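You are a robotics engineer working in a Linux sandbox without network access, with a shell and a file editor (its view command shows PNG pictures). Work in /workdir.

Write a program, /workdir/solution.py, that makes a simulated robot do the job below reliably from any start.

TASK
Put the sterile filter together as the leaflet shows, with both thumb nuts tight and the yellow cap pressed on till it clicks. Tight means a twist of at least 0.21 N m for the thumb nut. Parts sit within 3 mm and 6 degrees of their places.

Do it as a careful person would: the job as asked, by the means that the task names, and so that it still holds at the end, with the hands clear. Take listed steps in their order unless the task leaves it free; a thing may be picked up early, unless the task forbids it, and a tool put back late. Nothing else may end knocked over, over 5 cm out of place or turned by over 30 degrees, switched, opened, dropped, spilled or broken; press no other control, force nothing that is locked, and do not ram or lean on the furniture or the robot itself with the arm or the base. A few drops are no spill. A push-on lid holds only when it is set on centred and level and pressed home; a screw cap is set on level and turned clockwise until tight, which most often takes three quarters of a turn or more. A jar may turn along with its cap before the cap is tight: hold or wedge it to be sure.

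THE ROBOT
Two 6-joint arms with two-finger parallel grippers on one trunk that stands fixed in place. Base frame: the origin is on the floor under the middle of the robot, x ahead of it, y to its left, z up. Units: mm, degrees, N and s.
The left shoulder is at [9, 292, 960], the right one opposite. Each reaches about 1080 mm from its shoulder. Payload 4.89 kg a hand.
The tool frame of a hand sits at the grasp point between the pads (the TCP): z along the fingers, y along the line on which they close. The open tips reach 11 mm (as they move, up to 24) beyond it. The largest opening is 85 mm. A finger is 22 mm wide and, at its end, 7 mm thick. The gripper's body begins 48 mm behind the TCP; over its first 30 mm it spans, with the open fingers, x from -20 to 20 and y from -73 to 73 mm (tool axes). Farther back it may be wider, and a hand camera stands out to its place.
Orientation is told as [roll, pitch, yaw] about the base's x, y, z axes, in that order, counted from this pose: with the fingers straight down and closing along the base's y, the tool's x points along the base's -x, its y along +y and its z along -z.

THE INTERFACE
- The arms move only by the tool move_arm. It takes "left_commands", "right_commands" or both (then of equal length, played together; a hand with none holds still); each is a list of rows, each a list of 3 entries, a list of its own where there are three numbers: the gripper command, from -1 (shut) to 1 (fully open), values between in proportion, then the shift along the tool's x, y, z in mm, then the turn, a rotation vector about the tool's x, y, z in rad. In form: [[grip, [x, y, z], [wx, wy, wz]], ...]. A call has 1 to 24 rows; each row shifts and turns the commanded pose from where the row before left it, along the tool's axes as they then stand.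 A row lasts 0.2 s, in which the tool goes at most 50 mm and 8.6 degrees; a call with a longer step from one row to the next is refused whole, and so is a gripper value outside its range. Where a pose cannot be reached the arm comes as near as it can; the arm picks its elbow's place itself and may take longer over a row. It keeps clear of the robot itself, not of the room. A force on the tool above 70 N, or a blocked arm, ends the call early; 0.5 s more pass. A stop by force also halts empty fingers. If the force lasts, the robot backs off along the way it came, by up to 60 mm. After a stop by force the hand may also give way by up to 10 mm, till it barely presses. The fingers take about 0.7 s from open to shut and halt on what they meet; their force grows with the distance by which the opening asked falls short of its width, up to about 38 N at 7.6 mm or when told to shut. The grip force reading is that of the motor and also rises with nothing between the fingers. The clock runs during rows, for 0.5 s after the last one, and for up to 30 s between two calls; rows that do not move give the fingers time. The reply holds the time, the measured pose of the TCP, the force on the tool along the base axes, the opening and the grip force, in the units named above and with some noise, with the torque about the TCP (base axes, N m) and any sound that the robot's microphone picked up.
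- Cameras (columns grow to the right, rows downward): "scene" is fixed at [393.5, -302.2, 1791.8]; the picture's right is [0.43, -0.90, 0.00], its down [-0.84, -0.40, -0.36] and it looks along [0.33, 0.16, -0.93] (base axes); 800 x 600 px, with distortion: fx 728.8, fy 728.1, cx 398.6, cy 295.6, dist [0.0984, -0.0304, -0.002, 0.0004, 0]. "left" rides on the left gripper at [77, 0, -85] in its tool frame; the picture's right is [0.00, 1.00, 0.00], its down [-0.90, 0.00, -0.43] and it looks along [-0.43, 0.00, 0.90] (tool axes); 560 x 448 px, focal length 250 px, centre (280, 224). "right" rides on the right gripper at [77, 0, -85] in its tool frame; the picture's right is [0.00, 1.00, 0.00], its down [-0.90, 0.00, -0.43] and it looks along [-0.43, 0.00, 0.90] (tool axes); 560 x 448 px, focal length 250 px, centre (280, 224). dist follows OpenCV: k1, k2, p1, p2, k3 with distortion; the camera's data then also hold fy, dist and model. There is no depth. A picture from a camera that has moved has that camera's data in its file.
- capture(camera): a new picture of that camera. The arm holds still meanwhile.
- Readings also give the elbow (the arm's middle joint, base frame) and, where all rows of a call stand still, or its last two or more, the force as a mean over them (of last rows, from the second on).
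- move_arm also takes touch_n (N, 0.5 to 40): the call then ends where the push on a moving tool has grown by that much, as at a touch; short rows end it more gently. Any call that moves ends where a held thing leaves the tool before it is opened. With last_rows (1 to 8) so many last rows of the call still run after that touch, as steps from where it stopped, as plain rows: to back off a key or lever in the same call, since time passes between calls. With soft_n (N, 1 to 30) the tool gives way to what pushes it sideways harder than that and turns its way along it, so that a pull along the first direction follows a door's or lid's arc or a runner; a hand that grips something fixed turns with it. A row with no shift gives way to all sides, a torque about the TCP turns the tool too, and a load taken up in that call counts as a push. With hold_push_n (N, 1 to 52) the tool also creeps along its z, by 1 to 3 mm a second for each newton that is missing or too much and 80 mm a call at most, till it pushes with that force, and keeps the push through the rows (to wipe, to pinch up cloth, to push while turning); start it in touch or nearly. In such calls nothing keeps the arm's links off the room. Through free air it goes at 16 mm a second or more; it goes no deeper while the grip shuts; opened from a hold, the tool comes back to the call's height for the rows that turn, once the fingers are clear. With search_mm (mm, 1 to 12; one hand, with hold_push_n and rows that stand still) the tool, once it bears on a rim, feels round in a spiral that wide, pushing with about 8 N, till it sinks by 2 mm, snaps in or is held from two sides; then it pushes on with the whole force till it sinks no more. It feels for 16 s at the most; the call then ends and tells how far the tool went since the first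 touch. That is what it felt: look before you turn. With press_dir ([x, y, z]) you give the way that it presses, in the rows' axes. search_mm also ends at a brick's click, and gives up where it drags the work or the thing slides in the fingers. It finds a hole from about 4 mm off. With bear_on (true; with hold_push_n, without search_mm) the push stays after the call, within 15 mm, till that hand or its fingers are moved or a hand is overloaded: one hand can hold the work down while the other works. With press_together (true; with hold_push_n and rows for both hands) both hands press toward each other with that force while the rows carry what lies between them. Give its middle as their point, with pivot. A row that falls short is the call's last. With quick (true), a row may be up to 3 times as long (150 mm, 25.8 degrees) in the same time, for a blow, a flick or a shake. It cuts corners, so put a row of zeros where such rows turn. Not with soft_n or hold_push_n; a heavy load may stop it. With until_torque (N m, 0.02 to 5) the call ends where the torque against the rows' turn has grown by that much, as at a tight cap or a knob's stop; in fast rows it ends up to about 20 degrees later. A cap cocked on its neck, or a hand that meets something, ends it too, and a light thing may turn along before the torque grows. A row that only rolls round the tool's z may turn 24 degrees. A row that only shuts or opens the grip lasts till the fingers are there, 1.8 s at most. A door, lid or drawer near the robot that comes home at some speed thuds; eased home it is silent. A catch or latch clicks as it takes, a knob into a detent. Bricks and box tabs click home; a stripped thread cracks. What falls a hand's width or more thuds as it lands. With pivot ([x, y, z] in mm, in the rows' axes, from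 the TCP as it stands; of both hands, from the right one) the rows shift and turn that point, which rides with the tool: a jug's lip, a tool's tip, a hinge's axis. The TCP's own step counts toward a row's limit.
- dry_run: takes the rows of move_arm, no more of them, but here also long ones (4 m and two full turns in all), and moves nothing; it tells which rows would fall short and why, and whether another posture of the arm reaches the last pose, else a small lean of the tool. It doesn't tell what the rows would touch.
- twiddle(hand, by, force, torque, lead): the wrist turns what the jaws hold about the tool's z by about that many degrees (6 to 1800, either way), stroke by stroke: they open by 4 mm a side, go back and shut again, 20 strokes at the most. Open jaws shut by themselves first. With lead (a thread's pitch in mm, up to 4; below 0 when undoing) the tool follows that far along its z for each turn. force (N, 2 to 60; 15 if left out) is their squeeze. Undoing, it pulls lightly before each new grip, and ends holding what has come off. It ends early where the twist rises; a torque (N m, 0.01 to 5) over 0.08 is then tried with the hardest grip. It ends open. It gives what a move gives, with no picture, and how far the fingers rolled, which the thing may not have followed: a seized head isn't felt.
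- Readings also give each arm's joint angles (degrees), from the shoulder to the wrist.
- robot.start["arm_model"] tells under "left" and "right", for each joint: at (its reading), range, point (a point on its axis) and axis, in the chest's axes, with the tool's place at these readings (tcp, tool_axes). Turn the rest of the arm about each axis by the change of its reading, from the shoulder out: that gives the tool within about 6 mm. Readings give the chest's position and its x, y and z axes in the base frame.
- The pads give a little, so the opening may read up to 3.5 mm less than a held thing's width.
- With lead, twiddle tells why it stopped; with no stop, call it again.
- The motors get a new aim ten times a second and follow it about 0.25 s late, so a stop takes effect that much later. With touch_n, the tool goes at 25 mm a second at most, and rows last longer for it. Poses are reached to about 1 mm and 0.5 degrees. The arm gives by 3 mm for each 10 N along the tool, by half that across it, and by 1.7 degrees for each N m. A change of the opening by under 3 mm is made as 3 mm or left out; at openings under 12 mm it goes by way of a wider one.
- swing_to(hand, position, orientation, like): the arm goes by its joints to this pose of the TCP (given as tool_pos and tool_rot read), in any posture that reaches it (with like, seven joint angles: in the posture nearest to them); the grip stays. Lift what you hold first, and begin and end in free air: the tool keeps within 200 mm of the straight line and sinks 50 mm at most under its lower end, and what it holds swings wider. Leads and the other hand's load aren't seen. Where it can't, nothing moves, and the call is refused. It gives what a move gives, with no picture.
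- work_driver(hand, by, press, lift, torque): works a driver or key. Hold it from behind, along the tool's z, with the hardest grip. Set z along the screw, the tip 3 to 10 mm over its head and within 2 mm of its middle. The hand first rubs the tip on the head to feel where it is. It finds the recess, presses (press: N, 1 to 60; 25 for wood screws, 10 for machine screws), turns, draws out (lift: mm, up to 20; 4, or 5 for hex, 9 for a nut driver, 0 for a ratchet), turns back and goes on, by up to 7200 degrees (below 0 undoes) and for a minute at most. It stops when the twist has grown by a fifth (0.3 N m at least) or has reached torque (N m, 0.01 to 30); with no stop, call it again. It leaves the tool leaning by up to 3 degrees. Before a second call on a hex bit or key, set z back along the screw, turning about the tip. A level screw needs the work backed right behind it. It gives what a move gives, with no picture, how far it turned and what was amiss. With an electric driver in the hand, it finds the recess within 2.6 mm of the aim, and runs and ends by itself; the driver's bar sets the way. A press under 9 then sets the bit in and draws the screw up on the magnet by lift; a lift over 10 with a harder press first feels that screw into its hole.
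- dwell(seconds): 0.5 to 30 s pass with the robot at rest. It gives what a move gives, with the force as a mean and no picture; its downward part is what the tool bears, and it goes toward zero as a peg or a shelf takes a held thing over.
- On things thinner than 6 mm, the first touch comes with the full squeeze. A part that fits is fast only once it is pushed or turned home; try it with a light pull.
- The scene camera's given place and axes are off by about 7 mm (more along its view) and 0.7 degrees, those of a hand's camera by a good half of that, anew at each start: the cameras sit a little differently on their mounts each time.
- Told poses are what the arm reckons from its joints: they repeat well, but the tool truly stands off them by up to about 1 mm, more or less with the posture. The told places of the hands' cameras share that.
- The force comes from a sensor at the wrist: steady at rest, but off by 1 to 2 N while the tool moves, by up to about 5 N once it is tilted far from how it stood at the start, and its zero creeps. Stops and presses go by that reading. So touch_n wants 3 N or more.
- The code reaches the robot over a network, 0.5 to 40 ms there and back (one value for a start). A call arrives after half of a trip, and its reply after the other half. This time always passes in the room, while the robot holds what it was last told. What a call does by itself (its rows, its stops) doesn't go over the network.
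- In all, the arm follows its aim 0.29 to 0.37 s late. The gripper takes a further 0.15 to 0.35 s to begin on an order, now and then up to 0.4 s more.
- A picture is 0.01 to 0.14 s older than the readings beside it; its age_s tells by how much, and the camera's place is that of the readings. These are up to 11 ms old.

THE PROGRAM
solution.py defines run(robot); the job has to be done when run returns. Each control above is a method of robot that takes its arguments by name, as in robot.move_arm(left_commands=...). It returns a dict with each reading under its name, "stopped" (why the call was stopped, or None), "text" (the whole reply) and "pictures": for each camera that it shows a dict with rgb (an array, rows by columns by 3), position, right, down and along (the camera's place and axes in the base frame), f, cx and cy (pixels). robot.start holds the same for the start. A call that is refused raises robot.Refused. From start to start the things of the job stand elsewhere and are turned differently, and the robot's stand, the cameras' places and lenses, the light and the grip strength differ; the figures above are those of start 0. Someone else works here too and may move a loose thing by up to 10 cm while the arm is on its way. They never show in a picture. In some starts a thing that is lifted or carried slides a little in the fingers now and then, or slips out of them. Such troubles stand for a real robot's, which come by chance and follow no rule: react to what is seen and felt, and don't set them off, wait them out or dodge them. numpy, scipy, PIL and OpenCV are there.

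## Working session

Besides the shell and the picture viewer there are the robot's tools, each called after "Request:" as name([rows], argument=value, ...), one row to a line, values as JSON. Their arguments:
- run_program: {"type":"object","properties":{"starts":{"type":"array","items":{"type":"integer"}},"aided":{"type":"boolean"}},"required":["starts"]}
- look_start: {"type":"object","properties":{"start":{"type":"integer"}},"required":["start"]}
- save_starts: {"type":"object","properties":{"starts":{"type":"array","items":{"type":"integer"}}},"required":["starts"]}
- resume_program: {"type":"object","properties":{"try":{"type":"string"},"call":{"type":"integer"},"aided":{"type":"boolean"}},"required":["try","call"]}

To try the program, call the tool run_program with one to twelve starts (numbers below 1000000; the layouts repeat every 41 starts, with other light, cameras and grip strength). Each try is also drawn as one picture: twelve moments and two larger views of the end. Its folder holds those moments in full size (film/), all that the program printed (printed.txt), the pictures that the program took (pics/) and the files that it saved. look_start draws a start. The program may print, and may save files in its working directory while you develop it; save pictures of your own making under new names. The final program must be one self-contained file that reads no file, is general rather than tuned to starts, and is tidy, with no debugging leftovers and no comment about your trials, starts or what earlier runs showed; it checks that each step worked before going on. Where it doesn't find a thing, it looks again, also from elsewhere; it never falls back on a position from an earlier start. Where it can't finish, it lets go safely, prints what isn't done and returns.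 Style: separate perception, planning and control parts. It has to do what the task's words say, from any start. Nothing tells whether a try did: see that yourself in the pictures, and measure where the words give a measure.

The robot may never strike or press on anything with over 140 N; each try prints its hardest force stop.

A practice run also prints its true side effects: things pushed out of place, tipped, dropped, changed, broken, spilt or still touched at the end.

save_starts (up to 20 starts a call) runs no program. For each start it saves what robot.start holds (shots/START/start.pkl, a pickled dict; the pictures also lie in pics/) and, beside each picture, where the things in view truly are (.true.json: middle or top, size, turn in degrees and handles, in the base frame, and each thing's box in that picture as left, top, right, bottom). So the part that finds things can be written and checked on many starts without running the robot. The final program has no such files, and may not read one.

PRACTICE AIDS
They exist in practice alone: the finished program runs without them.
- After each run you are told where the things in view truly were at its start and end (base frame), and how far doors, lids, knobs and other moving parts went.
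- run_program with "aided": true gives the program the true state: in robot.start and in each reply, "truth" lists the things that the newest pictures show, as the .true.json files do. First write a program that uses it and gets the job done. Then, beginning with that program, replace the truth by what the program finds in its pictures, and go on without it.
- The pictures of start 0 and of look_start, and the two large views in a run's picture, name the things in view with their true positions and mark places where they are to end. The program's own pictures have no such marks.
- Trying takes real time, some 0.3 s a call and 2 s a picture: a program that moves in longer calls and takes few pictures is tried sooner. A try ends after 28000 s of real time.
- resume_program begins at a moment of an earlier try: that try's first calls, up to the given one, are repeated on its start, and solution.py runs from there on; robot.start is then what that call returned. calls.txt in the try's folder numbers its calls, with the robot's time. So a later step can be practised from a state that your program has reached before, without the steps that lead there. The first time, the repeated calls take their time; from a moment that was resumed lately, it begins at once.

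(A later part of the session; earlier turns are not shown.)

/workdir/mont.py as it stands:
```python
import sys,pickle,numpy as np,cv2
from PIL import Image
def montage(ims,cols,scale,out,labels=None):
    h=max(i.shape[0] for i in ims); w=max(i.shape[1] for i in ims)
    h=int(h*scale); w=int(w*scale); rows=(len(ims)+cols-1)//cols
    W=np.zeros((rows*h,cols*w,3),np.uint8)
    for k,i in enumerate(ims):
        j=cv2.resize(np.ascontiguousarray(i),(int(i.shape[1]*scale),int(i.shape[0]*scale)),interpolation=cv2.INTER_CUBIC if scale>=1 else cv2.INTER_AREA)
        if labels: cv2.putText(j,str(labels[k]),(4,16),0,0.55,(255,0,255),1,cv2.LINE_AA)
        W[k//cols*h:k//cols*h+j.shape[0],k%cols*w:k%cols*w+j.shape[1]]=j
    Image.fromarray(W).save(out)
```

```bash
cd /workdir; cat src/e_plan.py
```

```text
# ======================================================================================
# Planning. An aim is a pose of the TCP: (x, y, z, yaw, pitch).
# ======================================================================================

SHOULDER = np.array([60.0, -420.0, 960.0])      # the right one; the left arm is its mirror image
UPPER_ARM, FOREARM, WRIST_OFFSET, WRIST_LINK, TOOL_LENGTH = 425.0, 392.0, 134.0, 100.0, 242.0
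LONGEST_STRETCH, WRIST_RANGE = 804.0, 166.0
MIRROR = {"right": np.array([1, 1, 1]), "left": np.array([1, -1, 1])}
PARKED = {"right": np.array([500.0, -330, 1030, 0, 0]), "left": np.array([450.0, 330, 1070, 0, 0])}
TRAVEL_MARGIN, CARRY_MARGIN, WORK_MARGIN = 14.0, 8.0, 2.5
STAND_OFF, CARRY_HEIGHT, HOVER, RELEASE_PLAY = 58.0, 18.0, 12.0, 11.0


def tool_axes(aims):
    return Rotation.from_euler("ZY", np.asarray(aims)[..., 3:], degrees=True).as_matrix() * (-1, 1, -1)


def tool_frame(aim):
    return Frame(np.array(aim[:3], float), tool_axes(aim))


def shifted(aim, shift):
    return aim + np.r_[shift, 0, 0]


def backed_off(aims, distance=STAND_OFF):
    return aims - distance * tool_axes(aims)[..., 2] @ np.eye(3, 5)


def toward_shoulder(side, aim):
    way = (SHOULDER * MIRROR[side] - aim[:3]) * (1, 1, 0)
    return way / np.linalg.norm(way)


def effort(a, b):
    """About how far any point of the hand travels between two aims."""
    return np.linalg.norm((b - a) * (1, 1, 1, 1.5, 3), axis=-1)


def along(way):
    """Closely spaced aims on the straight lines between these."""
    return np.concatenate([np.linspace(a, b, int(effort(a, b) / 10) + 2) for a, b in zip(way, way[1:])])


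def arm_balls(side, aims):
    """Balls (x, y, z, radius) that cover the arm at each aim, and whether the arm reaches it."""
    axes = tool_axes(aims) * MIRROR[side][:, None]
    fingers = axes[:, :, 2]
    wrist = aims[:, :3] * MIRROR[side] - TOOL_LENGTH * fingers - SHOULDER
    spread = np.maximum(np.hypot(wrist[:, 0], wrist[:, 1]), WRIST_OFFSET)
    heading = np.arctan2(wrist[:, 1], wrist[:, 0]) - np.arcsin(WRIST_OFFSET / spread)
    ahead = np.c_[np.cos(heading), np.sin(heading), 0 * heading]
    across = np.cross(UP, ahead)
    link = np.cross(fingers, across)
    link /= np.linalg.norm(link, axis=1, keepdims=True)
    end = wrist - WRIST_LINK * link - WRIST_OFFSET * across
    stretch = np.linalg.norm(end, axis=1, keepdims=True)
    span = (stretch ** 2 + UPPER_ARM ** 2 - FOREARM ** 2) / (2 * stretch)
    rise = np.sqrt(np.maximum(UPPER_ARM ** 2 - span ** 2, 0))
    elbow = (span * end + rise * np.cross(end, across)) / stretch
    balls = [(elbow + 138 * across, 72), (elbow, 68), (end - 15 * across, 41), (end + 65 * across, 45),
             (wrist - 115 * link, 45), (wrist - 55 * link, 45)]
    balls += [(elbow + (end - elbow) * share + 7 * across, 50) for share in np.arange(1, 8) / 8]
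    balls = np.stack([np.c_[(centre + SHOULDER) * MIRROR[side], np.full(len(aims), radius)]
                      for centre, radius in balls], axis=1)
    roll_ok = -(axes[:, :, 0] * link).sum(axis=1) > np.cos(np.radians(WRIST_RANGE))
    roll_ok &= abs(np.degrees(heading) - aims[:, 3] * MIRROR[side][1]) < WRIST_RANGE
    return balls, (stretch[:, 0] < LONGEST_STRETCH) & (stretch[:, 0] > 250) & roll_ok


def hand_balls(opening):
    """Balls (x, y, z, radius) that cover the hand, in the tool frame."""
    tip, half = fingertip_reach(opening), opening / 2
    finger = [(x, half + 3.5, tip - 4, 4) for x in (-7.5, 0, 7.5)]
    finger += [(x, half + 7, tip - back, 7) for x in (-5, 5) for back in (13, 23, 33)]
    finger += [(x, half + 17, tip - 53, 15) for x in (-5, 5)]
    finger += [(0, half * 0.5 + 31, -62, 21), (0, 42, -82, 22), (0, 14, -72, 23)]
    body = [(81, 0, -100, 25), (52, 0, -108, 16), (-38, 0, -102, 23), (0, 0, -118, 39), (0, 0, -145, 40)]
    body += [(0, 0, z, 44) for z in (-175, -205, -235, -265)]
    return np.r_[finger, np.array(finger) * (1, -1, 1, 1), body]


def part_balls(kind, frame):
    """Points round a part's body, as balls without radius."""
    corners = polygon(kind)
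    edges = zip(corners, np.roll(corners, -1, axis=0))
    rim = np.concatenate([np.linspace(a, b, int(np.linalg.norm(b - a) / 12) + 1, endpoint=False) for a, b in edges])
    points = frame.outer(prism(rim, 0, kind.height))
    return np.c_[points, np.zeros(len(points))]


def bounding_planes(corners):
    """The planes that touch a convex solid on its faces and along its sharp edges."""
    hull = ConvexHull(corners)
    faces = hull.equations[:, :3]
    edges = (faces[:, None] + faces[hull.neighbors]).reshape(-1, 3)
    lengths = np.linalg.norm(edges, axis=1, keepdims=True)
    normals = np.unique(np.r_[faces, (edges / lengths)[lengths[:, 0] < 1.9]].round(4) + 0.0, axis=0)
    return np.c_[normals, -(corners @ normals.T).max(axis=0)]


def height_over(planes, points):
    """How far points lie outside a convex solid, given by its bounding planes."""
    return (points @ planes[:, :3].T + planes[:, 3]).max(axis=-1)


class Space:
    """The free space between the things on the table, the two walls and the neighbouring bench."""

    def __init__(self, world, *without):
        self.floor, self.table = world.height, (world.low, world.high)
        (front, right), (back, left) = world.low, world.high
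        room = [box_corners((-900, 2000), (right - 900, right - 20), (0, 2500)),
                box_corners((back + 20, back + 900), (-1500, 1500), (0, 2500)),
                box_corners((-900, front - 45), (right - 900, right + 5), (0, 2500)),
                box_corners((front - 400, back), (left + 80, left + 900), (0, self.floor + 70)),
                box_corners((front - 400, back), (left + 200, left + 900), (0, self.floor + 150)),
                leaflet_corners(Frame.upright(front + 12, left + 120 + LEAFLET_WIDTH / 2, self.floor + 5))]
        studs = world.studs() if world.base in without else []
        self.faces = [bounding_planes(corners) for corners in room + studs + world.solids(*without)]

    def gap(self, balls):
        """The distance from each ball to the nearest solid."""
        points = np.c_[balls[..., :3].reshape(-1, 3), np.ones(balls[..., 0].size)].T
        nearest = np.min([(faces @ points).max(axis=0) for faces in self.faces], axis=0)
        return nearest.reshape(balls.shape[:-1]) - balls[..., 3]

    def clearance(self, side, aims, body):
        """The room left round the arm and the body's balls at each aim; -inf where it is out of reach."""
        aims = np.atleast_2d(aims)
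        arm, possible = arm_balls(side, aims)
        centres = body[:, :3] @ tool_axes(aims).transpose(0, 2, 1) + aims[:, None, :3]
        hand = np.dstack([centres, np.tile(body[:, 3], (len(aims), 1))])
        possible &= (hand[..., 2] - hand[..., 3]).min(axis=1) > self.floor - 0.5
        room = np.full(len(aims), -np.inf)
        if possible.any():
            room[possible] = self.gap(np.concatenate([arm, hand], axis=1)[possible]).min(axis=1)
        return room

    def within_reach(self, side, aim, body, margin):
        """The aim, drawn toward the robot as far as is needed to leave this margin; or None."""
        ways = (toward_shoulder(side, aim), np.array([0, 1, 0]) * MIRROR[side])
        shifts = sorted(itertools.product(range(0, 200, 10), range(0, 120, 20)), key=sum)
        aims = np.array([shifted(aim, np.dot(shift, ways)) for shift in shifts])
        good = np.flatnonzero(self.clearance(side, aims, body) > margin)
        return aims[good[0]] if len(good) else None

    def route(self, side, start, goal, body):
        """The aims of a short way to the goal that keeps as clear of things as it can."""
        stops = []
        for end, other in ((start, goal), (goal, start)):
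            middle = np.r_[(end[:2] + other[:2]) / 2, end[2:]]
            heights = {max(end[2], self.floor + height) for height in (0, 140, 215, 260, 330)}
            inward = shifted(end, (0, 80, 0) * MIRROR[side])
            for place, z, back, turn in itertools.product((end, middle, inward), heights, (0, 70, 170), (end, other)):
                stops.append(shifted(np.r_[place[:2], z, turn[3:]], back * toward_shoulder(side, place)))
        for margin in (TRAVEL_MARGIN, 6.0, 1.0):
            way = self._search(side, start, goal, body, stops, margin)
            if way:
                return way
        raise Trouble(f"the {side} hand finds no free way")

    def low_route(self, side, start, goal, body):
        """A way for a load that leads close over the table and round things rather than over them, or None."""
        sideways = np.cross(UP, (goal - start)[:3] + 1e-3)
        sideways /= np.linalg.norm(sideways)
        stops = [shifted(np.r_[(start + share * (goal - start))[:3], turn[3:]], aside * sideways + rise * UP)
                 for share, aside, rise, turn
                 in itertools.product((0, 0.33, 0.67, 1), (-120, -60, 0, 60, 120), (0, 20, 50), (start, goal))]
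        return self._search(side, start, goal, body, stops, CARRY_MARGIN, climb_cost=3)

    def _search(self, side, start, goal, body, stops, margin, climb_cost=0):
        """A lazy best-first search for a way by any of these stops. Near tight ends less room will do."""
        ends = np.clip(self.clearance(side, [start, goal], body) - 1, -30, margin)

        def is_free(a, b):
            aims = along([a, b])
            away = [np.linalg.norm(aims[:, :3] - end[:3], axis=1) for end in (start, goal)]
            needed = np.minimum(*(end + 0.12 * np.maximum(far - 25, 0) for end, far in zip(ends, away)))
            enough = self.clearance(side, aims, body) >= np.minimum(needed, margin)
            return (enough | (effort(aims, start) < 12)).all()

        stops = np.unique(np.round(stops, 3), axis=0)
        nodes = np.array([start, goal, *stops[self.clearance(side, stops, body) > ends.min()]])
        queue, reached = [(0.0, 0.0, (0,))], set()
        while queue:
            _, cost, path = heapq.heappop(queue)
            last = path[-1]
            if last in reached or (last and not is_free(nodes[path[-2]], nodes[last])):
                continue
            if last == 1:
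                return [nodes[i] for i in path[1:]]
            reached.add(last)
            onward = cost + effort(nodes[last], nodes) + climb_cost * abs(nodes[:, 2] - nodes[last, 2]) + 60
            hopes = onward + 1.3 * effort(nodes, goal)
            for i in set(range(len(nodes))) - reached:
                heapq.heappush(queue, (hopes[i], onward[i], path + (i,)))
        return None


@dataclass(frozen=True)
class Hold:
    """Where the fingers take a part."""
    width: float
    height: float       # over the part's underside, of the point of the pads that lies PAD_DEPTH from their tips
    any_yaw: bool = True


PAD_DEPTH = 6.0
PITCHES = range(-51, 52, 3)
# The first hold is the one for fitting the part; a second one serves only to fetch it.
HOLDS = {BASE: [Hold(2 * CUP_RADIUS, 30)], DISC: [Hold(46, 10.5)], RING: [Hold(56, 8.5)], BARREL: [Hold(56, 34)],
         SEAL: [Hold(54, 11)], PLATE: [Hold(56, 7.5, any_yaw=False), Hold(9, 23.5)], NUT: [Hold(30, 10)],
         CAP: [Hold(20, 10)]}


@dataclass
class Grasp:
    side: str
    hold: Hold
    aim: np.ndarray
    before: np.ndarray      # the aim from which the hand goes straight in
    opening: float
    merit: float
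    tip_by: float = 0.0     # the change of pitch before the part is set down
    raised: float = 0.0     # how much higher the pads then are than on an upright part


def grasp_aims(hold, frame, turns, floor):
    """The aims at which the pads lie on a part's axis, clear of the table, for these rows of (yaw, pitch)."""
    turns = np.atleast_2d(turns)
    lean = np.radians(abs(turns[:, 1]))
    pad_points = np.tile(frame.outer(hold.height * UP), (len(turns), 1))
    pad_points[:, 2] = np.maximum(pad_points[:, 2], floor + 1.5 + 12 * np.sin(lean) + PAD_DEPTH * np.cos(lean))
    return backed_off(np.c_[pad_points, turns], fingertip_reach(hold.width) - PAD_DEPTH)


def half_turns(yaw):
    return wrapped(yaw, 180) + np.array([-180, 0, 180])


def plan_grasp(space, side, hold, frame, pitches=(0,), yaws=None, usual_yaw=0.0, rise=STAND_OFF, margin=WORK_MARGIN):
    """The roomiest way for a hand to come down on a part at this frame, or None."""
    if yaws is None:
        yaws = np.arange(-200, 201, 5.0) if hold.any_yaw else half_turns(frame.yaw)
    every_aim = grasp_aims(hold, frame, list(itertools.product(yaws, pitches)), space.floor)
    grasps = []
    for play in (18, 8):
        body = hand_balls(hold.width + play)
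        room_there = space.clearance(side, every_aim, body)
        aims, room_there = every_aim[room_there >= margin], room_there[room_there >= margin]
        if not len(aims):
            continue
        approaches = [shifted(aims, rise * UP)]
        if any(pitches):
            approaches += [backed_off(aims, rise), shifted(aims, (-rise / 2, 0, rise))]
        for befores in approaches:
            steps = np.linspace(aims, befores, int(rise / 19) + 1)[1:]
            room = np.min([space.clearance(side, step, body) for step in steps] + [room_there], axis=0)
            merit = (np.minimum(room, 18) + 0.6 * play - 0.25 * abs(aims[:, 4]) - 0.02 * abs(aims[:, 3] - usual_yaw)
                     - 100 * (room < margin))
            best = merit.argmax()
            if room[best] >= margin:
                grasps.append(Grasp(side, hold, aims[best], befores[best], hold.width + play, merit[best]))
    return max(grasps, key=lambda grasp: grasp.merit, default=None)


# How far a part goes over or into its mate before it rests, and how far it is then screwed or pressed on.
LEAD_IN = {DISC: 3, RING: 6, BARREL: 5, SEAL: 3, PLATE: 24, NUT: 7, CAP: 10}
SEAT_TRAVEL = {NUT: 7, CAP: 2}


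@dataclass
class Seating:
    """How the right hand brings a part onto the filter."""
    aim: np.ndarray     # with the part at rest
    away: np.ndarray    # to which the empty hand rises
    entry: list         # from low beside the base, up and across to just over the seat


def plan_seatings(world, part, held, start):
    """Ways to seat a part that is held like this, those that pass over least of the filter first."""
    space, kind, base = Space(world, part), part.kind, world.base.frame
    width = HOLDS[kind][0].width
    load = part_balls(kind, held)
    body = np.r_[hand_balls(width), load]
    rest = world.seat(part).outer([0, 0, SEAT_TRAVEL.get(kind, 0)])
    yaws = wrapped(base.yaw + held.yaw, 180) + np.arange(-180, 181, 10 if kind.is_round else 180)
    steps = np.arange(30, 170, 4)[:, None] * (circle(1, 0, 24) @ base.axes.T)[:, None]
    options = []
    for yaw in yaws[abs(yaws) < (45 if kind is NUT else 200)]:
        aim = np.r_[rest - tool_axes([0, 0, 0, yaw, 0]) @ held.origin, yaw, 0]
        away = np.r_[aim[:2], max(aim[2] + 40, world.height + 195), aim[3:]]
        room = space.clearance("right", along([aim, away]), hand_balls(width + RELEASE_PLAY)).min()
        if room < 0.5:
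            continue
        hover = shifted(aim, (LEAD_IN[kind] + HOVER) * UP)
        rims = base.inner(tool_frame(aim).outer(load[:, :3]) + steps[:, :, None])
        nearest = (depth_outside(BASE, rims).min(axis=2) > CARRY_MARGIN + 2).argmax(axis=1)
        shifts = np.concatenate([steps[np.arange(len(steps)), nearest] * stretch for stretch in (1, 1.3)])
        feet = np.array([shifted(np.r_[aim[:2], start[2], aim[3:]], shift) for shift in shifts])
        for foot in feet[space.clearance("right", feet, body) > CARRY_MARGIN]:
            to_edge = np.r_[foot[:2] - world.low, world.high - foot[:2]].min()
            cost = (5 * np.linalg.norm((foot - aim)[:2]) + effort(start, foot) + 4 * max(70 - to_edge, 0)
                    + 40 * max(5 - room, 0))
            for extra in (0, 25, 60, 110):
                over = shifted(hover, extra * UP)
                options.append((cost + 3 * extra, Seating(aim, away, [foot, np.r_[foot[:2], over[2:]], over, hover])))
    return (seating for _, seating in sorted(options, key=lambda option: option[0])
            if space.clearance("right", along(seating.entry), body).min() > 3)


def plan_carry(world, part, held, start):
    """The best seating for the right hand's load, and the way to where its entry begins."""
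    space = Space(world, part)
    body = np.r_[hand_balls(HOLDS[part.kind][0].width), part_balls(part.kind, held)]
    seatings = list(itertools.islice(plan_seatings(world, part, held, start), 6))
    if not seatings:
        raise Trouble(f"there is no room to fit the {part.kind.name}")
    for seating in seatings:
        way = space.low_route("right", start, seating.entry[0], body)
        if way:
            return seating, way
    return seatings[0], space.route("right", start, seatings[0].entry[0], body)


def plan_fetch(space, kind, frame, margin=WORK_MARGIN):
    """The best grasp by either hand, leaning as need be, or None."""
    grasps = [plan_grasp(space, side, hold, frame, range(-51, 52, 3), margin=margin)
              for side in MIRROR for hold in HOLDS[kind]]
    return max(filter(None, grasps), default=None,
               key=lambda grasp: grasp.merit + 3 * (grasp.side == "right") + 6 * (grasp.hold is HOLDS[kind][0]))


def plan_set_down(world, part, taken, keep_off=0.0):
    """A free place, within the right hand's upright reach, for a held part, and the grasp there."""
    space, kind, base = Space(world, part), part.kind, world.base.frame
    places = plan_grid(world.low + 45, world.high - 45, 20).reshape(-1, 2)
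    detour = np.linalg.norm(places - taken.aim[:2], axis=1) + 0.7 * np.linalg.norm(places - base.origin[:2], axis=1)
    for room in (35, 20, 8):
        for place, yaw in itertools.product(places[np.argsort(detour)], (0,) if kind.is_round else (0, 90, 45, 135)):
            frame = Frame.upright(*place, world.height, yaw)
            rim = part_balls(kind, frame)
            on_table = (rim[:, :2] > world.low + 12).all() and (rim[:, :2] < world.high - 12).all()
            if not on_table or space.gap(rim).min() < room or depth_outside(BASE, base.inner(rim[:, :3])).min() < keep_off:
                continue
            nearby = [frame] + [Frame(frame.origin + shift, frame.axes) for shift in ((20, 15, 0), (0, -15, 0))]
            if all(plan_grasp(space, "right", HOLDS[kind][0], near) for near in nearby[::-1]):
                grasp = plan_grasp(space, taken.side, taken.hold, Frame(frame.origin + taken.raised * UP, frame.axes),
                                   (taken.aim[4] + taken.tip_by,), usual_yaw=taken.aim[3])
                if grasp:
                    return frame, grasp
    raise Trouble(f"there is no free place for the {kind.name}")


def studs_in_reach(base):
    """Whether the right hand can stand upright over both studs."""
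    aims = [np.r_[base.outer([x, 0, STUD_HEIGHT + 50]), 0, 0] for x in (-STUD_OFFSET, STUD_OFFSET)]
    return arm_balls("right", np.array(aims))[1].all()


def plan_base_shift(world):
    """The least shift that brings the studs within reach, and the parts that lie in its way."""
    base = world.base.frame
    loose = [part for part in world.placed() if part is not world.base and not part.fitted]
    leaflet = bounding_planes(leaflet_corners(world.leaflet))
    options = []
    for bearing in range(-60, 61, 10):
        way = about_z(bearing) @ toward_shoulder("right", base.origin)
        distance = next((d for d in range(0, 300, 3) if studs_in_reach(Frame(base.origin + d * way, base.axes))), None)
        if distance is None:
            continue
        sweep = [Frame(base.origin + d * way, base.axes) for d in np.linspace(4, distance + 6, 8)]
        rims = np.concatenate([part_balls(BASE, frame) for frame in sweep])
        if height_over(leaflet, rims[:, :3]).min() > 3 and (rims[:, :2] > world.low).all():
            blockers = [part for part in loose if depth_outside(part.kind, part.frame.inner(rims[:, :3])).min() < 22]
            options.append((distance + 12 * len(blockers), (distance + 6) * way, blockers))
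    if not options:
        raise Trouble("the base cannot be brought within reach")
    return min(options, key=lambda option: option[0])[1:]


def plan_overlook(space, side, target, height, body, now):
    """An aim near the present one that puts the camera about straight over the target."""
    aims, costs = [], []
    for yaw, pitch, aside in itertools.product(range(-180, 181, 15), (0, -12, -24), (0, 25, 50)):
        aim = np.r_[target[:2], height, yaw, pitch]
        aim[:2] += (tool_axes(aim) @ ((aside, 0, 0) - CAMERA_PLACE))[:2]
        aims.append(aim)
        costs.append(effort(now, aim) + 2 * aside)
    good = space.clearance(side, np.array(aims), body) > TRAVEL_MARGIN
    if not good.any():
        raise Trouble("there is no room to look at the filter")
    return aims[np.where(good, costs, np.inf).argmin()]


def lookouts(world, side):
    """Aims from which a hand's camera overlooks the table, the most telling ones first."""
    (front, right), left, z = world.low, world.high[1], world.height + 305
    if side == "left":
        return np.array([(front + 130, left - 110, z, 0, -8), (front + 230, left - 90, z, 0, -20)])
    return np.array([(front + 140, right + 245, z, 0, -8), (front + 140, right + 430, z, 0, -8),
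                     (front + 250, right + 230, z, -25, -20), (front + 170, right + 530, z - 60, 70, -10),
                     (front + 200, right + 300, z - 60, -90, 0), (front + 60, right + 400, z - 60, 0, 0)])


def calibration_aims(base):
    """Aims that show the base from many sides and in many parts of the picture."""
    around = [(-10, 0, 275, -135, 0), (0, -70, 205, -90, 0), (-20, 60, 205, -70, -20), (-50, 100, 205, 0, -12),
              (55, 0, 205, 0, 0), (-50, -100, 205, 0, -12), (-20, -60, 205, 70, -20), (0, 70, 205, 90, 0),
              (-10, 0, 275, 135, 0)]
    return [shifted(np.array(aim, float), base.origin) for aim in around]


def close_up_aims(space, base, body, now):
    """Up to two aims low over the base's cup that show it from opposite sides, the nearer one first."""
    yaws = wrapped(base.yaw, 180) + np.add.outer([-180, 0, 180], [-30, -15, 0, 15, 30]).ravel()
    aims = np.array([np.r_[base.origin + 110 * UP, yaw, 0] for yaw in yaws])
    aims = aims[space.clearance("right", aims, body) > TRAVEL_MARGIN]
    return min(itertools.permutations(aims, 2), default=(),
               key=lambda pair: abs(abs(pair[0][3] - pair[1][3]) - 180) + 0.1 * abs(pair[0][3] - now[3]))


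def aims_around(space, side, target, body, heights):
    """Aims from which the camera sees a point from all sides, each at the lowest of these heights with room."""
    aims = []
    for yaw in (-140, -70, 0, 70, 140):
        options = np.array([np.r_[target - back * about_z(yaw + swing)[:, 0] + height * UP, yaw + swing, pitch]
                            for height in heights for back in (0.4 * height, 0, -50)
                            for swing in (0, -20, 20) for pitch in (0, -15)])
        aims += list(options[space.clearance(side, options, body) > TRAVEL_MARGIN + 2][:1])
    return aims
```

```bash
cd /workdir; cat src/f_control.py src/g_job.py
```

```text
# ======================================================================================
# Control
# ======================================================================================

MOST_ROWS = 24


class Dropped(Trouble):
    """A held part has left the fingers."""


class Bumped(Trouble):
    """The arm has met something that it did not expect."""


class Hand:
    """One arm with its gripper and camera."""

    def __init__(self, robot, side):
        self.robot, self.side = robot, side
        self.reply = robot.start
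        self.camera = Camera()
        self.sounds = ""
        self.asked_opening = self.opening
        self.commanded = self.frame

    def reading(self, name):
        return np.array(self.reply[f"{self.side}_{name}"], float)

    @property
    def opening(self):
        return float(np.clip(self.reading("width"), 0, 85))

    @property
    def frame(self):
        axes = Rotation.from_euler("xyz", self.reading("tool_rot"), degrees=True).as_matrix() * (-1, 1, -1)
        return Frame(self.reading("tool_pos"), axes)

    def aim_of(self, frame):
        """A frame near the present one as an aim, with the yaw counted as the wrist is wound."""
        yaw, pitch, _ = Rotation.from_matrix(frame.axes * (-1, 1, -1)).as_euler("ZYX", degrees=True)
        joints = self.reading("joint angles")
        wound = (joints[0] - joints[-1]) * MIRROR[self.side][1]
        return np.r_[frame.origin, wound + wrapped(yaw - wound), pitch]

    @property
    def aim(self):
        return self.aim_of(self.frame)

    def look(self):
        picture = self.robot.capture(camera=self.side)["pictures"][self.side]
        return View(self.camera, picture, self.reading("tool_pos"), self.opening)

    def _send(self, frames, **options):
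        """Plays one row for each frame. True if the call ended at a touch or twist that was asked for."""
        rows, grip = [], self.asked_opening / 42.5 - 1
        for before, after in zip([self.commanded] + frames, frames):
            step = before.inverse() @ after
            rows.append([grip, step.origin.round(4).tolist(), Rotation.from_matrix(step.axes).as_rotvec().round(7).tolist()])
        self.reply = self.robot.move_arm(**{f"{self.side}_commands": rows}, **options)
        stopped = self.reply["stopped"]
        self.commanded = self.frame if stopped else frames[-1]
        self.sounds += self.reply.get("heard") or ""
        if stopped and "left the tool" in stopped:
            raise Dropped(stopped)
        if stopped and "asked" not in stopped and "search_mm" not in options:
            raise Bumped(stopped)
        return bool(stopped)

    def move(self, aim, stride=36.0, **options):
        """Goes straight to an aim, easing in and out. True if a touch that was asked for ended it early."""
        for _ in range(2):
            start = self.aim_of(self.commanded)
            length = max(effort(start, aim) / stride, np.linalg.norm((aim - start)[3:]) / 8)
            if options:
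                shares = np.linspace(0, 1, int(length) + 2)[1:]
            else:
                rows = np.arange(int(length) + 3)
                speeds = np.minimum(np.minimum(rows, rows[::-1]) + 1, 3)
                shares = np.r_[np.cumsum(speeds) / speeds.sum(), 1]
            frames = [tool_frame(start + (aim - start) * share) for share in shares]
            for first in range(0, len(frames), MOST_ROWS):
                if self._send(frames[first:first + MOST_ROWS], **options):
                    return True
            if self._catch_up() < 8:
                return False
        raise Bumped(f"the {self.side} arm fell short of its aim")

    def _catch_up(self):
        """Draws the commanded pose, which can only be reckoned, toward the measured one. Returns their distance."""
        miss = self.commanded.inverse() @ self.frame
        turn = Rotation.from_matrix(miss.axes).as_rotvec(degrees=True)
        only_friction = np.linalg.norm(miss.origin) < 2 and np.linalg.norm(turn) < 0.8
        self.commanded = self.commanded.nudged(0.6 * np.r_[miss.origin, turn]) if only_friction else self.frame
        return np.linalg.norm(miss.origin)

    def settle(self, aim, point=(0, 0, 20), tolerance=0.3):
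        """Works off what friction in the joints leaves of the way, as measured at a point of the tool."""
        for _ in range(5):
            miss = self.frame.outer(point) - tool_frame(aim).outer(point)
            if np.linalg.norm(miss * (1, 1, 0.3)) < tolerance and abs(self.aim[3] - aim[3]) < tolerance:
                break
            self.move(aim)

    def grip(self, opening):
        self.asked_opening = float(np.clip(opening, 0, 85))
        self._send([self.commanded])

    def feel_round(self, push):
        """Lets a held part that rests on a rim find its way in."""
        self._send([self.commanded] * 4, hold_push_n=push, search_mm=4)
        self.commanded = self.frame

    def twiddle(self, degrees, torque):
        """Screws on what is between the fingers. True once it takes this torque."""
        self.reply = self.robot.twiddle(hand=self.side, by=degrees, lead=THREAD_PITCH, torque=torque)
        self.commanded, self.asked_opening = self.frame, self.opening
        return "torque asked" in (self.reply["stopped"] or "")


# ======================================================================================
# The job
# ======================================================================================

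NUT_TORQUE = 0.3
MOST_TRIES = 8


@dataclass
class Load:
    """A part in a hand."""
    part: Part
    grasp: Grasp
    frame: Frame        # in the tool frame


class Job:
    def __init__(self, robot):
        self.hands = {side: Hand(robot, side) for side in MIRROR}
        self.right, self.left = self.hands["right"], self.hands["left"]
        self.world = World()
        self.load = None

    # ---- getting about ----

    def body(self, hand):
        balls = hand_balls(hand.opening)
        if self.load and self.load.grasp.side == hand.side:
            balls = np.r_[balls, part_balls(self.load.part.kind, self.load.frame)]
        return balls

    def travel(self, hand, goal):
        for aim in Space(self.world).route(hand.side, hand.aim, goal, self.body(hand)):
            hand.move(aim, 26.0 if self.load else 38.0)

    def park(self, hand):
        if effort(hand.aim, PARKED[hand.side]) > 10:
            self.travel(hand, PARKED[hand.side])

    def use(self, side):
        """The hand of this side, with the other one out of its way."""
        self.park(self.left if side == "right" else self.right)
        return self.hands[side]

    def look_from(self, hand, aims, margin=25):
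        """A view from each of these aims, or from as near to it as there is room."""
        for aim in aims:
            aim = Space(self.world).within_reach(hand.side, aim, self.body(hand), margin)
            if aim is not None:
                self.travel(self.use(hand.side), aim)
                yield hand.look()

    # ---- finding things ----

    def survey(self):
        world, views = self.world, {}
        for hand, first in ((self.left, (600, 100, 1080, 0, -15)), (self.right, (600, -310, 1080, 0, -15))):
            hand.move(np.array([min(hand.aim[0], first[0]), *first[1:3], 0, 0], float))
            hand.move(np.array(first, float))
            views[hand] = [hand.look()]
        world.map_table(views[self.left] + views[self.right])
        self.travel(self.left, lookouts(world, "left")[0])
        views[self.left].append(self.left.look())
        views[self.right] += self.look_from(self.right, lookouts(world, "right")[:2], 40)
        world.base.frame = world.sight(world.base, views[self.right][1:]) or self.search(world.base)
        close_views = self.calibrate_right()
        world.map_table(views[self.right] + close_views)
        for part in world.parts:
            part.frame = world.sight(part, views[self.right] + close_views[::4])
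        self.calibrate_left(views[self.left])
        world.map_table(views[self.right] + close_views + views[self.left])
        for part in world.parts:
            part.frame = part.frame or world.sight(part, views[self.left]) or self.search(part)
        dbg("table", world.low, world.high, world.height, world.leaflet.outer([96, 0, 0]), world.leaflet.yaw, self.right.camera.error, self.left.camera.error)
        dbg([(p.kind.name, p.frame.origin[:2].round(1).tolist()) for p in world.placed()])

    def calibrate_right(self):
        """Finds the right camera's mounting error and the table's height from views of the base's drain."""
        world, hand = self.world, self.right
        for _ in range(3):
            views = list(self.look_from(hand, calibration_aims(world.base.frame), 28))
            if world.calibrate_on_base(views):
                aims = close_up_aims(Space(world), world.base.frame, self.body(hand), hand.aim)
                views += self.look_from(hand, aims, TRAVEL_MARGIN)
                if world.calibrate_on_base(views):
                    return views
            world.base.frame = self.search(world.base)
        raise Trouble("the camera could not be calibrated")

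    def calibrate_left(self, views):
        """Finds the left camera's mounting error from things that the right one has measured."""
        sightings = []
        for view, part in itertools.product(views, self.world.placed()):
            seen, top = self.world.sight(part, [view], part.frame, within=28), part.kind.height * UP
            if seen is not None:
                sightings.append((view, part.frame.origin + top, view.project(seen.origin + top)))
        dbg("left", calibrate(self.left.camera, sightings, points_known=True))

    def search(self, part):
        """Looks for a part from all over the table."""
        for hand in (self.right, self.left):
            for view in self.look_from(hand, lookouts(self.world, hand.side)):
                frame = self.world.sight(part, [view])
                if frame is not None:
                    return frame
        raise Trouble(f"the {part.kind.name} is not to be found")

    def locate_filter(self):
        """Measures from above where the base stands now, by the head plate once that covers it."""
        world, hand = self.world, self.use("right")
        for _ in range(4):
            height = world.height + (235 if world.plate.fitted else 200)
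            self.travel(hand, plan_overlook(Space(world), "right", world.base.frame.origin, height, self.body(hand), hand.aim))
            view = hand.look()
            if world.follow_filter(view, []):
                return view
            world.move_filter(world.sight(world.base, [view], world.base.frame) or self.search(world.base))
        raise Trouble("the base could not be measured")

    # ---- handling parts ----

    def take(self, part, plan):
        """Grips a part as the plan says, planning anew while it is seen elsewhere. None if there is no plan."""
        world = self.world
        for _ in range(MOST_TRIES):
            part.frame = part.frame or self.search(part)
            grasp = plan(Space(world, part), part)
            if grasp is None:
                return None
            hand = self.use(grasp.side)
            hand.grip(grasp.opening)
            self.travel(hand, grasp.before)
            view, expected = hand.look(), part.frame
            part.frame = world.sight(part, [view], expected)
            dbg("take", part.kind.name, grasp.side, grasp.aim, grasp.opening, expected.origin[:2], part.frame and part.frame.origin[:2])
            world.track(view)
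            if part.frame is None or np.linalg.norm(part.frame.origin - expected.origin) > 3:
                continue
            turned = 0 if grasp.hold.any_yaw else wrapped(part.frame.yaw - grasp.aim[3], 180)
            if abs(turned) > 3:
                continue
            change = grasp_aims(grasp.hold, part.frame, grasp.aim[3:] + (turned, 0), world.height)[0] - grasp.aim
            grasp.aim, grasp.before = grasp.aim + change, grasp.before + change
            if self.close_on(part, grasp):
                return grasp
        raise Trouble(f"the {part.kind.name} could not be gripped")

    def close_on(self, part, grasp):
        """Goes in from before the grasp and grips. If it meets something or the width is wrong, it backs out."""
        hand = self.hands[grasp.side]
        if not hand.move(grasp.aim, 5.0, touch_n=7):
            hand.settle(grasp.aim, tolerance=0.6)
            frame = hand.frame.inverse() @ part.frame
            hand.grip(grasp.hold.width - 9)
            dbg("gripped", hand.opening, hand.reading("grasp_force"), frame.origin)
            if -4 < hand.opening - grasp.hold.width < 1.5:
                frame.origin[1] -= frame.outer(grasp.hold.height * UP)[1]
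                self.load, part.frame = Load(part, grasp, frame), None
                return True
            hand.grip(grasp.opening)
        hand.move(grasp.before)
        return False

    def let_go(self, opening, away):
        """Opens the fingers where the load stands and backs off to an aim."""
        hand, part = self.hands[self.load.grasp.side], self.load.part
        frame = hand.frame @ self.load.frame
        hand.grip(opening)
        self.load, part.frame = None, Frame.upright(*frame.origin[:2], self.world.height, frame.yaw)
        hand.move(away, 20.0)

    def lift(self):
        hand = self.hands[self.load.grasp.side]
        hand.move(shifted(self.load.grasp.aim, CARRY_HEIGHT * UP), 20.0)

    def follow(self, hand, way, stride):
        for aim in way:
            if effort(hand.aim, aim) > 3:
                hand.move(aim, stride)

    def set_down(self, keep_off=0.0):
        """Puts the load on a free place where the right hand can take it upright."""
        hand, space = self.hands[self.load.grasp.side], Space(self.world)
        _, there = plan_set_down(self.world, self.load.part, self.load.grasp, keep_off)
        trip = hand.side, hand.aim, shifted(there.aim, CARRY_HEIGHT * UP), self.body(hand)
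        self.follow(hand, space.low_route(*trip) or space.route(*trip), 26.0)
        hand.move(shifted(there.aim, -4 * UP), 1.5, touch_n=4)
        self.let_go(there.opening, there.before)

    def fetch(self, part, keep_off=0.0):
        grasp = self.take(part, lambda space, part: plan_fetch(space, part.kind, part.frame) or plan_fetch(space, part.kind, part.frame, -1))
        if grasp is None:
            raise Trouble(f"the {part.kind.name} is out of reach")
        self.lift()
        self.set_down(keep_off)

    def pick_up(self, part):
        """Lifts a part upright with the right hand, fetching it nearer first if need be."""
        for _ in range(3):
            grasp = self.take(part, lambda space, part: plan_grasp(space, "right", HOLDS[part.kind][0], part.frame))
            if grasp is not None:
                self.check_load(self.right.look())
                self.lift()
                return
            self.fetch(part)
        raise Trouble(f"the {part.kind.name} could not be brought within reach")

    def check_load(self, view):
        load = self.load
        start = view.tool @ Frame(load.frame.origin, np.diag([-1.0, 1, -1]))
        fit = fit_outline([view], load.part.kind, start, free=(0, 1, 2) + (() if load.part.kind.is_round else (4, 5)), reach=8)
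        now = view.tool.inverse() @ fit.frame
        dbg("load", load.part.kind.name, now.origin - load.frame.origin, now.axes[:, 0] * 57.3, "%.2f %.2f" % (fit.support, fit.visible))

    def draw_base_near(self):
        """Slides the base toward the robot until the right hand can stand over both studs."""
        world = self.world
        for _ in range(MOST_TRIES):
            if studs_in_reach(world.base.frame):
                return
            shift, blockers = plan_base_shift(world)
            if blockers:
                self.fetch(blockers[0], keep_off=np.linalg.norm(shift) + 35)
                continue
            grasp = self.take(world.base, lambda space, base: plan_grasp(space, "right", HOLDS[BASE][0], base.frame, range(-30, 31, 3), rise=150))
            if grasp is None:
                break
            self.right.move(shifted(grasp.aim, shift), 4.0, touch_n=25)
            self.let_go(grasp.opening, self.right.aim + grasp.before - grasp.aim)
            self.locate_filter()
        raise Trouble("the base cannot be brought within reach")

    # ---- fitting parts ----

    def bring_over_seat(self):
        """Carries the load to just above its seat."""
        world, hand, load = self.world, self.right, self.load
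        seating, way = plan_carry(world, load.part, load.frame, hand.aim)
        dbg("way", np.array([hand.aim] + way + seating.entry[1::2]).round().astype(int).tolist())
        self.follow(hand, way, 26.0)
        self.check_load(hand.look())
        self.follow(hand, seating.entry, 26.0)
        self.check_load(hand.look())
        hand.settle(seating.entry[-1], load.frame.origin)
        return seating

    def seat_load(self, there):
        hand, kind = self.right, self.load.part.kind
        touched = hand.move(shifted(there.aim, -4 * UP), 1.2, touch_n=5)
        dbg("seat", kind.name, hand.aim - there.aim, touched, hand.reading("force"))
        if hand.aim[2] - there.aim[2] > 1.5:
            hand.feel_round(8)
            dbg("felt", hand.aim - there.aim, hand.reply["stopped"])

    def fit(self, part):
        world, hand = self.world, self.right
        self.pick_up(part)
        there = self.bring_over_seat()
        hand.sounds = ""
        self.seat_load(there)
        if part.kind is NUT:
            for turn in (900, 900, 900, 900):
                tight = hand.twiddle(turn, NUT_TORQUE)
                dbg("twiddle", hand.reply["stopped"], hand.reply.get("fingers rolled"), hand.aim - there.aim)
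                if tight:
                    break
            there.away[3] = hand.aim[3]
        elif part.kind is CAP:
            hand.move(shifted(hand.aim, -9 * UP), 0.5, touch_n=18)
            dbg("press", hand.aim - there.aim, hand.reading("force"), hand.sounds)
        self.let_go(self.load.grasp.hold.width + RELEASE_PLAY, there.away)
        part.frame, part.fitted = world.seat(part), True
        views = [hand.look(), self.locate_filter()]

    def assemble(self):
        self.survey()
        for part in self.world.parts:
            for _ in range(3):
                try:
                    self.draw_base_near()
                    self.fit(part)
                    break
                except Dropped as trouble:
                    dbg("DROPPED", trouble)
                    hand = self.hands[self.load.grasp.side]
                    hand.look()
                    self.load = None
                    hand.grip(85)
        self.park(self.right)



def run(robot):
    job = Job(robot)
    try:
        job.assemble()
    except Trouble as trouble:
        print("Not done:", trouble)
```

```bash
cd /workdir; cat dev.py recorder.py sab1.py sh.py tmp/t14.py; ls runs
```

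```text
import glob,sys,pickle
sys.path.insert(0,'/workdir')
for f in sorted(glob.glob('/workdir/src/*.py')): exec(compile(open(f).read(),f,'exec'))
import lg
from mont import montage
np.set_printoptions(precision=2,suppress=True,linewidth=200)
def old_views(d,cal=True):
    cam=Camera(); L=pickle.load(open(f'/workdir/runs/{d}/log.pkl','rb'))
    if cal: cam.error=np.load('/workdir/tmp/cal1.npy')[3:]; cam.calibrated=True
    for l in L:
        if 'right_tool_pos' not in l[2]:
            p=l[1]; R=np.array([p['right'],p['down'],p['along']]).T@CAMERA_AXES.T; l[2]['right_tool_pos']=p['position']-R@CAMERA_PLACE; l[2]['right_width']=85
    return [(l[0],View(cam,l[1],l[2]['right_tool_pos'],l[2]['right_width']),l[3] if len(l)>3 else None) for l in L]
def log_views(d):
    cams={'left':Camera(),'right':Camera()}; out=[]; T={}
    for n,c,p,last,t in lg.shots(d):
        v=View(cams[c],p,last[c+'_tool_pos'],last[c+'_width']); v.n=n; v.side=c; v.truth=t; out.append(v)
        for q in t or []: T[(q['name'],tuple(q.get('centre',[0])))]=q
    return out,list(T.values())
SURVEYS=sorted(glob.glob('/workdir/runs/009*')+glob.glob('/workdir/runs/010*'))
NAMES={BASE:'filter base',DISC:'porous support disc',RING:'membrane ring',BARREL:'filter barrel',SEAL:'stepped seal',PLATE:'head plate',NUT:'thumb nut',CAP:'inlet cap'}
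def grey(a,lo=0,hi=1): return np.repeat((np.clip((a-lo)/(hi-lo),0,1)*255).astype(np.uint8)[...,None],3,2)
def edge(v,m):
    im=(255*(v.rgb/255.)**0.6).astype(np.uint8); e=cv2.morphologyEx(m,cv2.MORPH_GRADIENT,np.ones((2,2)))>0; im[e]=(255,0,255); return im
def draw(v,kind,frame,size=120,z=4,hidden=()):
    pts,_=outline(kind,frame.inner(v.eye().origin)); uv=v.project(frame.outer(pts)); c=((uv.min(0)+uv.max(0))/2).round()
    M=np.array([[z,0,size*z/2-c[0]*z],[0,z,size*z/2-c[1]*z]],float); im=cv2.warpAffine((255*(v.rgb/255.)**0.7).astype(np.uint8),M,(int(size*z),int(size*z)),flags=cv2.INTER_CUBIC)
    ok=sample(v.clear(hidden),uv)>.99
    for p,o in zip(uv,ok): cv2.circle(im,tuple((M@[*p,1]).round().astype(int)),1,(255,0,255) if o else (0,255,255),-1)
    return im
def fit_dims(kind,groups,iters=10):
    """groups: list of [frame, [(view,hidden)...]]; frames and RIMS are fitted together"""
    free=(0,1) if kind.is_round else (0,1,5); moves=np.eye(6)[list(free)]; nf=len(free)
    D=np.array(RIMS[kind],float); D0=D.copy(); nd=D.size
    lay=[[(v,cv2.GaussianBlur(v.contrast(kind.colour),(0,0),0.7),v.clear(h)) for v,h in g[1]] for g in groups]
    for it in range(iters):
        win=3 if it<3 else 1.5; A=[];b=[];w=[]
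        for gi,g in enumerate(groups):
            for l in lay[gi]:
                v=l[0]; RIMS[kind]=D; sl,off,wt,seen=edge_offsets(*l,kind,g[0],moves,win); e=g[0].inner(v.eye().origin)
                p,n=outline(kind,e); px=v.project(g[0].outer(p)); al=v.project(g[0].outer(p+0.1*np.cross(UP,n)))-px; al/=np.linalg.norm(al,axis=1,keepdims=True); out=al[:,::-1]*(-1,1)
                J=np.zeros((len(p),nd+nf*len(groups))); J[:,nd+gi*nf:nd+gi*nf+nf]=sl
                for j in range(nd):
                    E=D.copy(); E.flat[j]+=0.1; RIMS[kind]=E; J[:,j]=((v.project(g[0].outer(outline(kind,e)[0]))-px)*out).sum(1)/0.1
                A.append(J); b.append(off); w.append(wt/(1+(2*off/win)**2))
        A,b,w=map(np.concatenate,(A,b,w)); N=A.T@(A*w[:,None]); N+=np.eye(len(N))*0.3; x=np.linalg.solve(N,A.T@(w*b))*1.3
        D+=x[:nd].reshape(D.shape)
        for gi,g in enumerate(groups): g[0]=g[0].nudged(x[nd+gi*nf:nd+gi*nf+nf]@moves)
    RIMS[kind]=D; print(kind.name,sum(len(g[1]) for g in groups),D.round(2).tolist(),'+-',np.sqrt(np.diag(np.linalg.inv(N)))[:nd]*0.3,'rms %.2f'%np.sqrt((w*b*b).sum()/w.sum()),groups[0][0].origin)
def world_n(n):
    lo,lp,ly,ps=pickle.load(open('/workdir/tmp/worlds.pkl','rb'))[n]; w=World(); w.low=lo; w.high=lo+(480,800); w.leaflet=Frame.upright(*lp,ly)
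    for p,(o,y) in zip([w.base]+w.parts,ps): p.frame=Frame.upright(*o,y)
    return w
def why(sp,side,aim,body):
    arm,ok=arm_balls(side,aim[None]); B=np.r_[arm[0],np.c_[tool_frame(aim).outer(body[:,:3]),body[:,3]]]
    G=np.array([(f@np.c_[B[:,:3],np.ones(len(B))].T).max(0)-B[:,3] for f in sp.faces]); o=np.argsort(G.min(1))[:3]
    return ok[0],[(int(i),int(G[i].argmin()),round(float(G[i].min()),1),B[G[i].argmin()].round().tolist()) for i in o]
dbg=print
class Run:
    def __init__(s,d):
        s.d=d if '/' in d else sorted(glob.glob(f'/workdir/runs/*{d}'))[-1]; s.log=lg.load(s.d,False); s.st={}
        with open(s.d+'/state.pkl','rb') as f:
            while True:
                try: e=pickle.load(f); s.st[e['n']]=e
                except Exception: break
        s.ns=sorted(s.st)
    def view(s,n,final=False):
        e=s.st[n]; c=Camera(); ee=[q for q in s.st.values() if q['side']==e['side']][-1] if final else e
        c.error,c.calibrated,c.table_hue=ee['err'],ee['cal'],e['hue']; p=dict(s.log[n][3]['pictures'][e['side']]); p['rgb']=cv2.imdecode(p['rgb'],1)
        return View(c,p,e['tcp'],e['w'])
    def world(s,n):
        e=s.st[n]; w=World(); F=lambda f:f and Frame(*f); w.height,w.low,w.high,w.leaflet=e['height'],e['low'],e['high'],F(e['leaflet'])
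        for p,(f,fit) in zip([w.base]+w.parts,e['parts']): p.frame,p.fitted=F(f),fit
        w.load=e['load'] and (([w.base]+w.parts)[e['load'][0]],F(e['load'][1])); return w
    def truth(s,n,kind): return [q for q in s.log[n][3].get('truth') or [] if q['name']==NAMES[kind]]
def gam(v): return (255*(v.rgb/255.)**.7).astype(np.uint8)


# ---- development only: records every call ----
import pickle as _pk, time as _tm
class _Rec:
    def __init__(s, robot):
        s._r = robot; s.start = robot.start; s.Refused = robot.Refused; s._f = open('log.pkl', 'wb'); s._n = 0
        s._put('start', {}, robot.start)
    def _put(s, name, kw, r):
        r = dict(r)
        r['pictures'] = {k: dict(v, rgb=cv2.imencode('.png', v['rgb'], [cv2.IMWRITE_PNG_COMPRESSION, 1])[1]) for k, v in r.get('pictures', {}).items()}
        _pk.dump((s._n, name, kw, r, _tm.time()), s._f); s._f.flush(); s._n += 1
    def __getattr__(s, name):
        f = getattr(s._r, name)
        def call(**kw):
            r = f(**kw); s._put(name, kw, r); return r
        return call
_run = run
def run(robot):
    rec = _Rec(robot)
    import builtins, traceback
    np.set_printoptions(precision=2, suppress=True, linewidth=250)
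    f = open('dbg.txt', 'w')
    def dbg(*a):
        builtins.print('#%d' % (rec._n - 1), *a, file=f, flush=True)
    def both(*a):
        dbg(*a); builtins.print('#%d' % (rec._n - 1), *a)
    globals()['dbg'] = dbg; globals()['print'] = both
    look = Hand.look; st = open('state.pkl', 'wb'); init = Job.__init__; jobs = []
    def init2(s, r): init(s, r); jobs.append(s)
    def look2(h):
        v = look(h); w = jobs[0].world; ld = jobs[0].load; fr = lambda f: f and (f.origin.copy(), f.axes.copy())
        _pk.dump(dict(n=rec._n - 1, side=h.side, err=h.camera.error, cal=h.camera.calibrated, hue=h.camera.table_hue, tcp=v.tool.origin, w=v.opening, height=w.height, low=w.low, high=w.high, leaflet=fr(w.leaflet),
                      parts=[(fr(p.frame), p.fitted) for p in [w.base] + w.parts], load=ld and (([w.base] + w.parts).index(ld.part), fr(ld.frame))), st); st.flush()
        return v
    Hand.look = look2; Job.__init__ = init2
    try: _run(rec)
    except Exception: dbg(traceback.format_exc()); raise


def _views(job, target, heights):
    hand = job.right; hand.grip(85)
    for aim in aims_around(Space(job.world), "right", target, job.body(hand), heights):
        job.travel(hand, aim); hand.look()
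def _assemble(job):
    job.survey(); w = job.world; hand = job.right
    seed = int(job.right.robot.start['pictures']['scene']['rgb'].sum()) ; rng = np.random.default_rng(seed)
    x = w.base.frame.origin[0]
    if abs(x - 764) < 4:
        for part in [w.parts[i] for i in (0, 1, 2, 3, 5, 7)]:
            frame = part.frame
            try:
                for step in range(2):
                    hold = HOLDS[part.kind][0]
                    if step == 0: g = job.take(part, lambda sp, p: plan_grasp(sp, "right", hold, p.frame, (-45,)))
                    else:
                        g = plan_grasp(Space(w, part), "right", hold, part.frame, (-45,), yaws=[yaw]); hand.grip(g.opening); job.travel(hand, g.before); job.close_on(part, g)
                    g.tip_by = 90; g.raised = part.kind.width / 2 - hold.height if step == 0 else 0
                    job.lift(); job.set_down(); yaw = hand.aim[3]
                    c = job._pad
                    dbg("DATA", part.kind.name, step, c); part.frame = Frame.upright(*(c - hold.height * UP))
                    _views(job, c, (80, 120, 170, 220))
            except Exception as e: dbg("fail", repr(e)); job.load = None; hand.grip(85)
        return
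    k = int(rng.integers(2, 6)) if x > 860 else 5 if x > 800 else 2
    for part in w.parts[:k]:
        for _ in range(3):
            try: job.fit(part); break
            except Dropped: job.load = None; hand.grip(85)
    for part in w.parts[k:]:
        try:
            job.pick_up(part); load = job.load
            seating, way = plan_carry(w, part, load.frame, hand.aim)
            top, over = seating.entry[1:3]; job.follow(hand, way + [top], 26.0)
            stop = top + (over - top) * rng.uniform(0.35, 0.9); hand.move(stop, 26.0)
            job.load = None; hand.grip(hand.opening + 8)
        except Dropped: job.load = None
        hand.grip(hand.opening + 12); hand.move(np.r_[hand.aim[:2], w.height + 235, hand.aim[3:]])
        dbg("DATA", part.kind.name, "drop", hand.aim[:3])
        _views(job, np.r_[hand.aim[:2], w.height + 50], (150, 190, 230))
Job.assemble = _assemble
_lg = Job.let_go
def _let_go(job, *a):
    job._pad = (job.hands[job.load.grasp.side].frame @ job.load.frame).outer(job.load.grasp.hold.height * UP); _lg(job, *a)
Job.let_go = _let_go
import sys,lg,glob,numpy as np
d=sorted(glob.glob('/workdir/runs/*'+sys.argv[1]))[-1]; L=lg.load(d,False)
for e in L[int(sys.argv[2]):int(sys.argv[3])+1]:
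    n,name,kw,r=e[:4]
    if name=='capture': print(n,'capture',kw['camera']); continue
    s='left' if 'left_commands' in kw else 'right'; rows=kw.get(s+'_commands') or []
    print(n,name[:4],s[0],len(rows),'g%.0f'%((rows[0][0]+1)*42.5) if rows else '',{k:v for k,v in kw.items() if 'commands' not in k} or '','t%.1f'%r['time'],r[s+'_tool_pos'],r[s+'_tool_rot'],r[s+'_force'],'w',r[s+'_width'],r[s+'_grasp_force'],(r['stopped'] or '')[11:75],r.get('heard') or '')
exec(open('/workdir/dev.py').read())
import re
def cases(d):
    R=Run(d); L=[l for l in open(R.d+'/dbg.txt')]
    for l in L:
        if 'fail' in l: print(l[:150])
        if 'DATA' in l:
            n=int(l.split()[0][1:]); kind=[k for k in ORDER if k.name in l][0]; ns=[]
            for m in R.ns:
                if m>n and R.st[m]['w']<84: break
                if m>n: ns.append(m)
            yield R,kind,ns,np.array([float(x) for x in re.findall(r'-?\d+\.\d*',l)])
if __name__=='__main__':
  ims=[]
  for d in sys.argv[1:]:
    for R,kind,ns,c in cases(d):
        T=[q for n in ns for q in R.truth(n,kind)]; q=min(T,key=lambda q:np.linalg.norm(q['centre']-c),default=None); print(d,kind.name,ns,c,q and (q['centre'],q['tilt']))
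        for n in (ns+ns)[:5]:
            v=R.view(n); p=v.project(q['centre'] if q else c); z=150/(kind.width*1.5*v.scale(q['centre'] if q else c)); M=np.array([[z,0,75-p[0]*z],[0,z,75-p[1]*z]])
            ims.append(cv2.warpAffine(gam(v),M,(150,150),flags=cv2.INTER_CUBIC))
  montage(ims,10,1,'tmp/m.png')
003_start22
004_start0
005_start0
006_start0
007_start0
008_start0
009_start1
009_start10
009_start13
009_start15
009_start3
009_start6
010_start41
010_start43
010_start48
010_start55
010_start58
010_start60
010_start61
010_start63
010_start64
010_start66
010_start67
010_start69
011_start63
012_start0
012_start13
012_start43
012_start60
013_start0
013_start13
013_start43
013_start60
014_start13
014_start2
014_start22
014_start25
014_start4
014_start5
014_start60
014_start7
015_start13
015_start22
015_start25
015_start60
016_start13
016_start22
016_start4
016_start60
017_start13
018_start13
019_start19
019_start45
019_start48
019_start54
```

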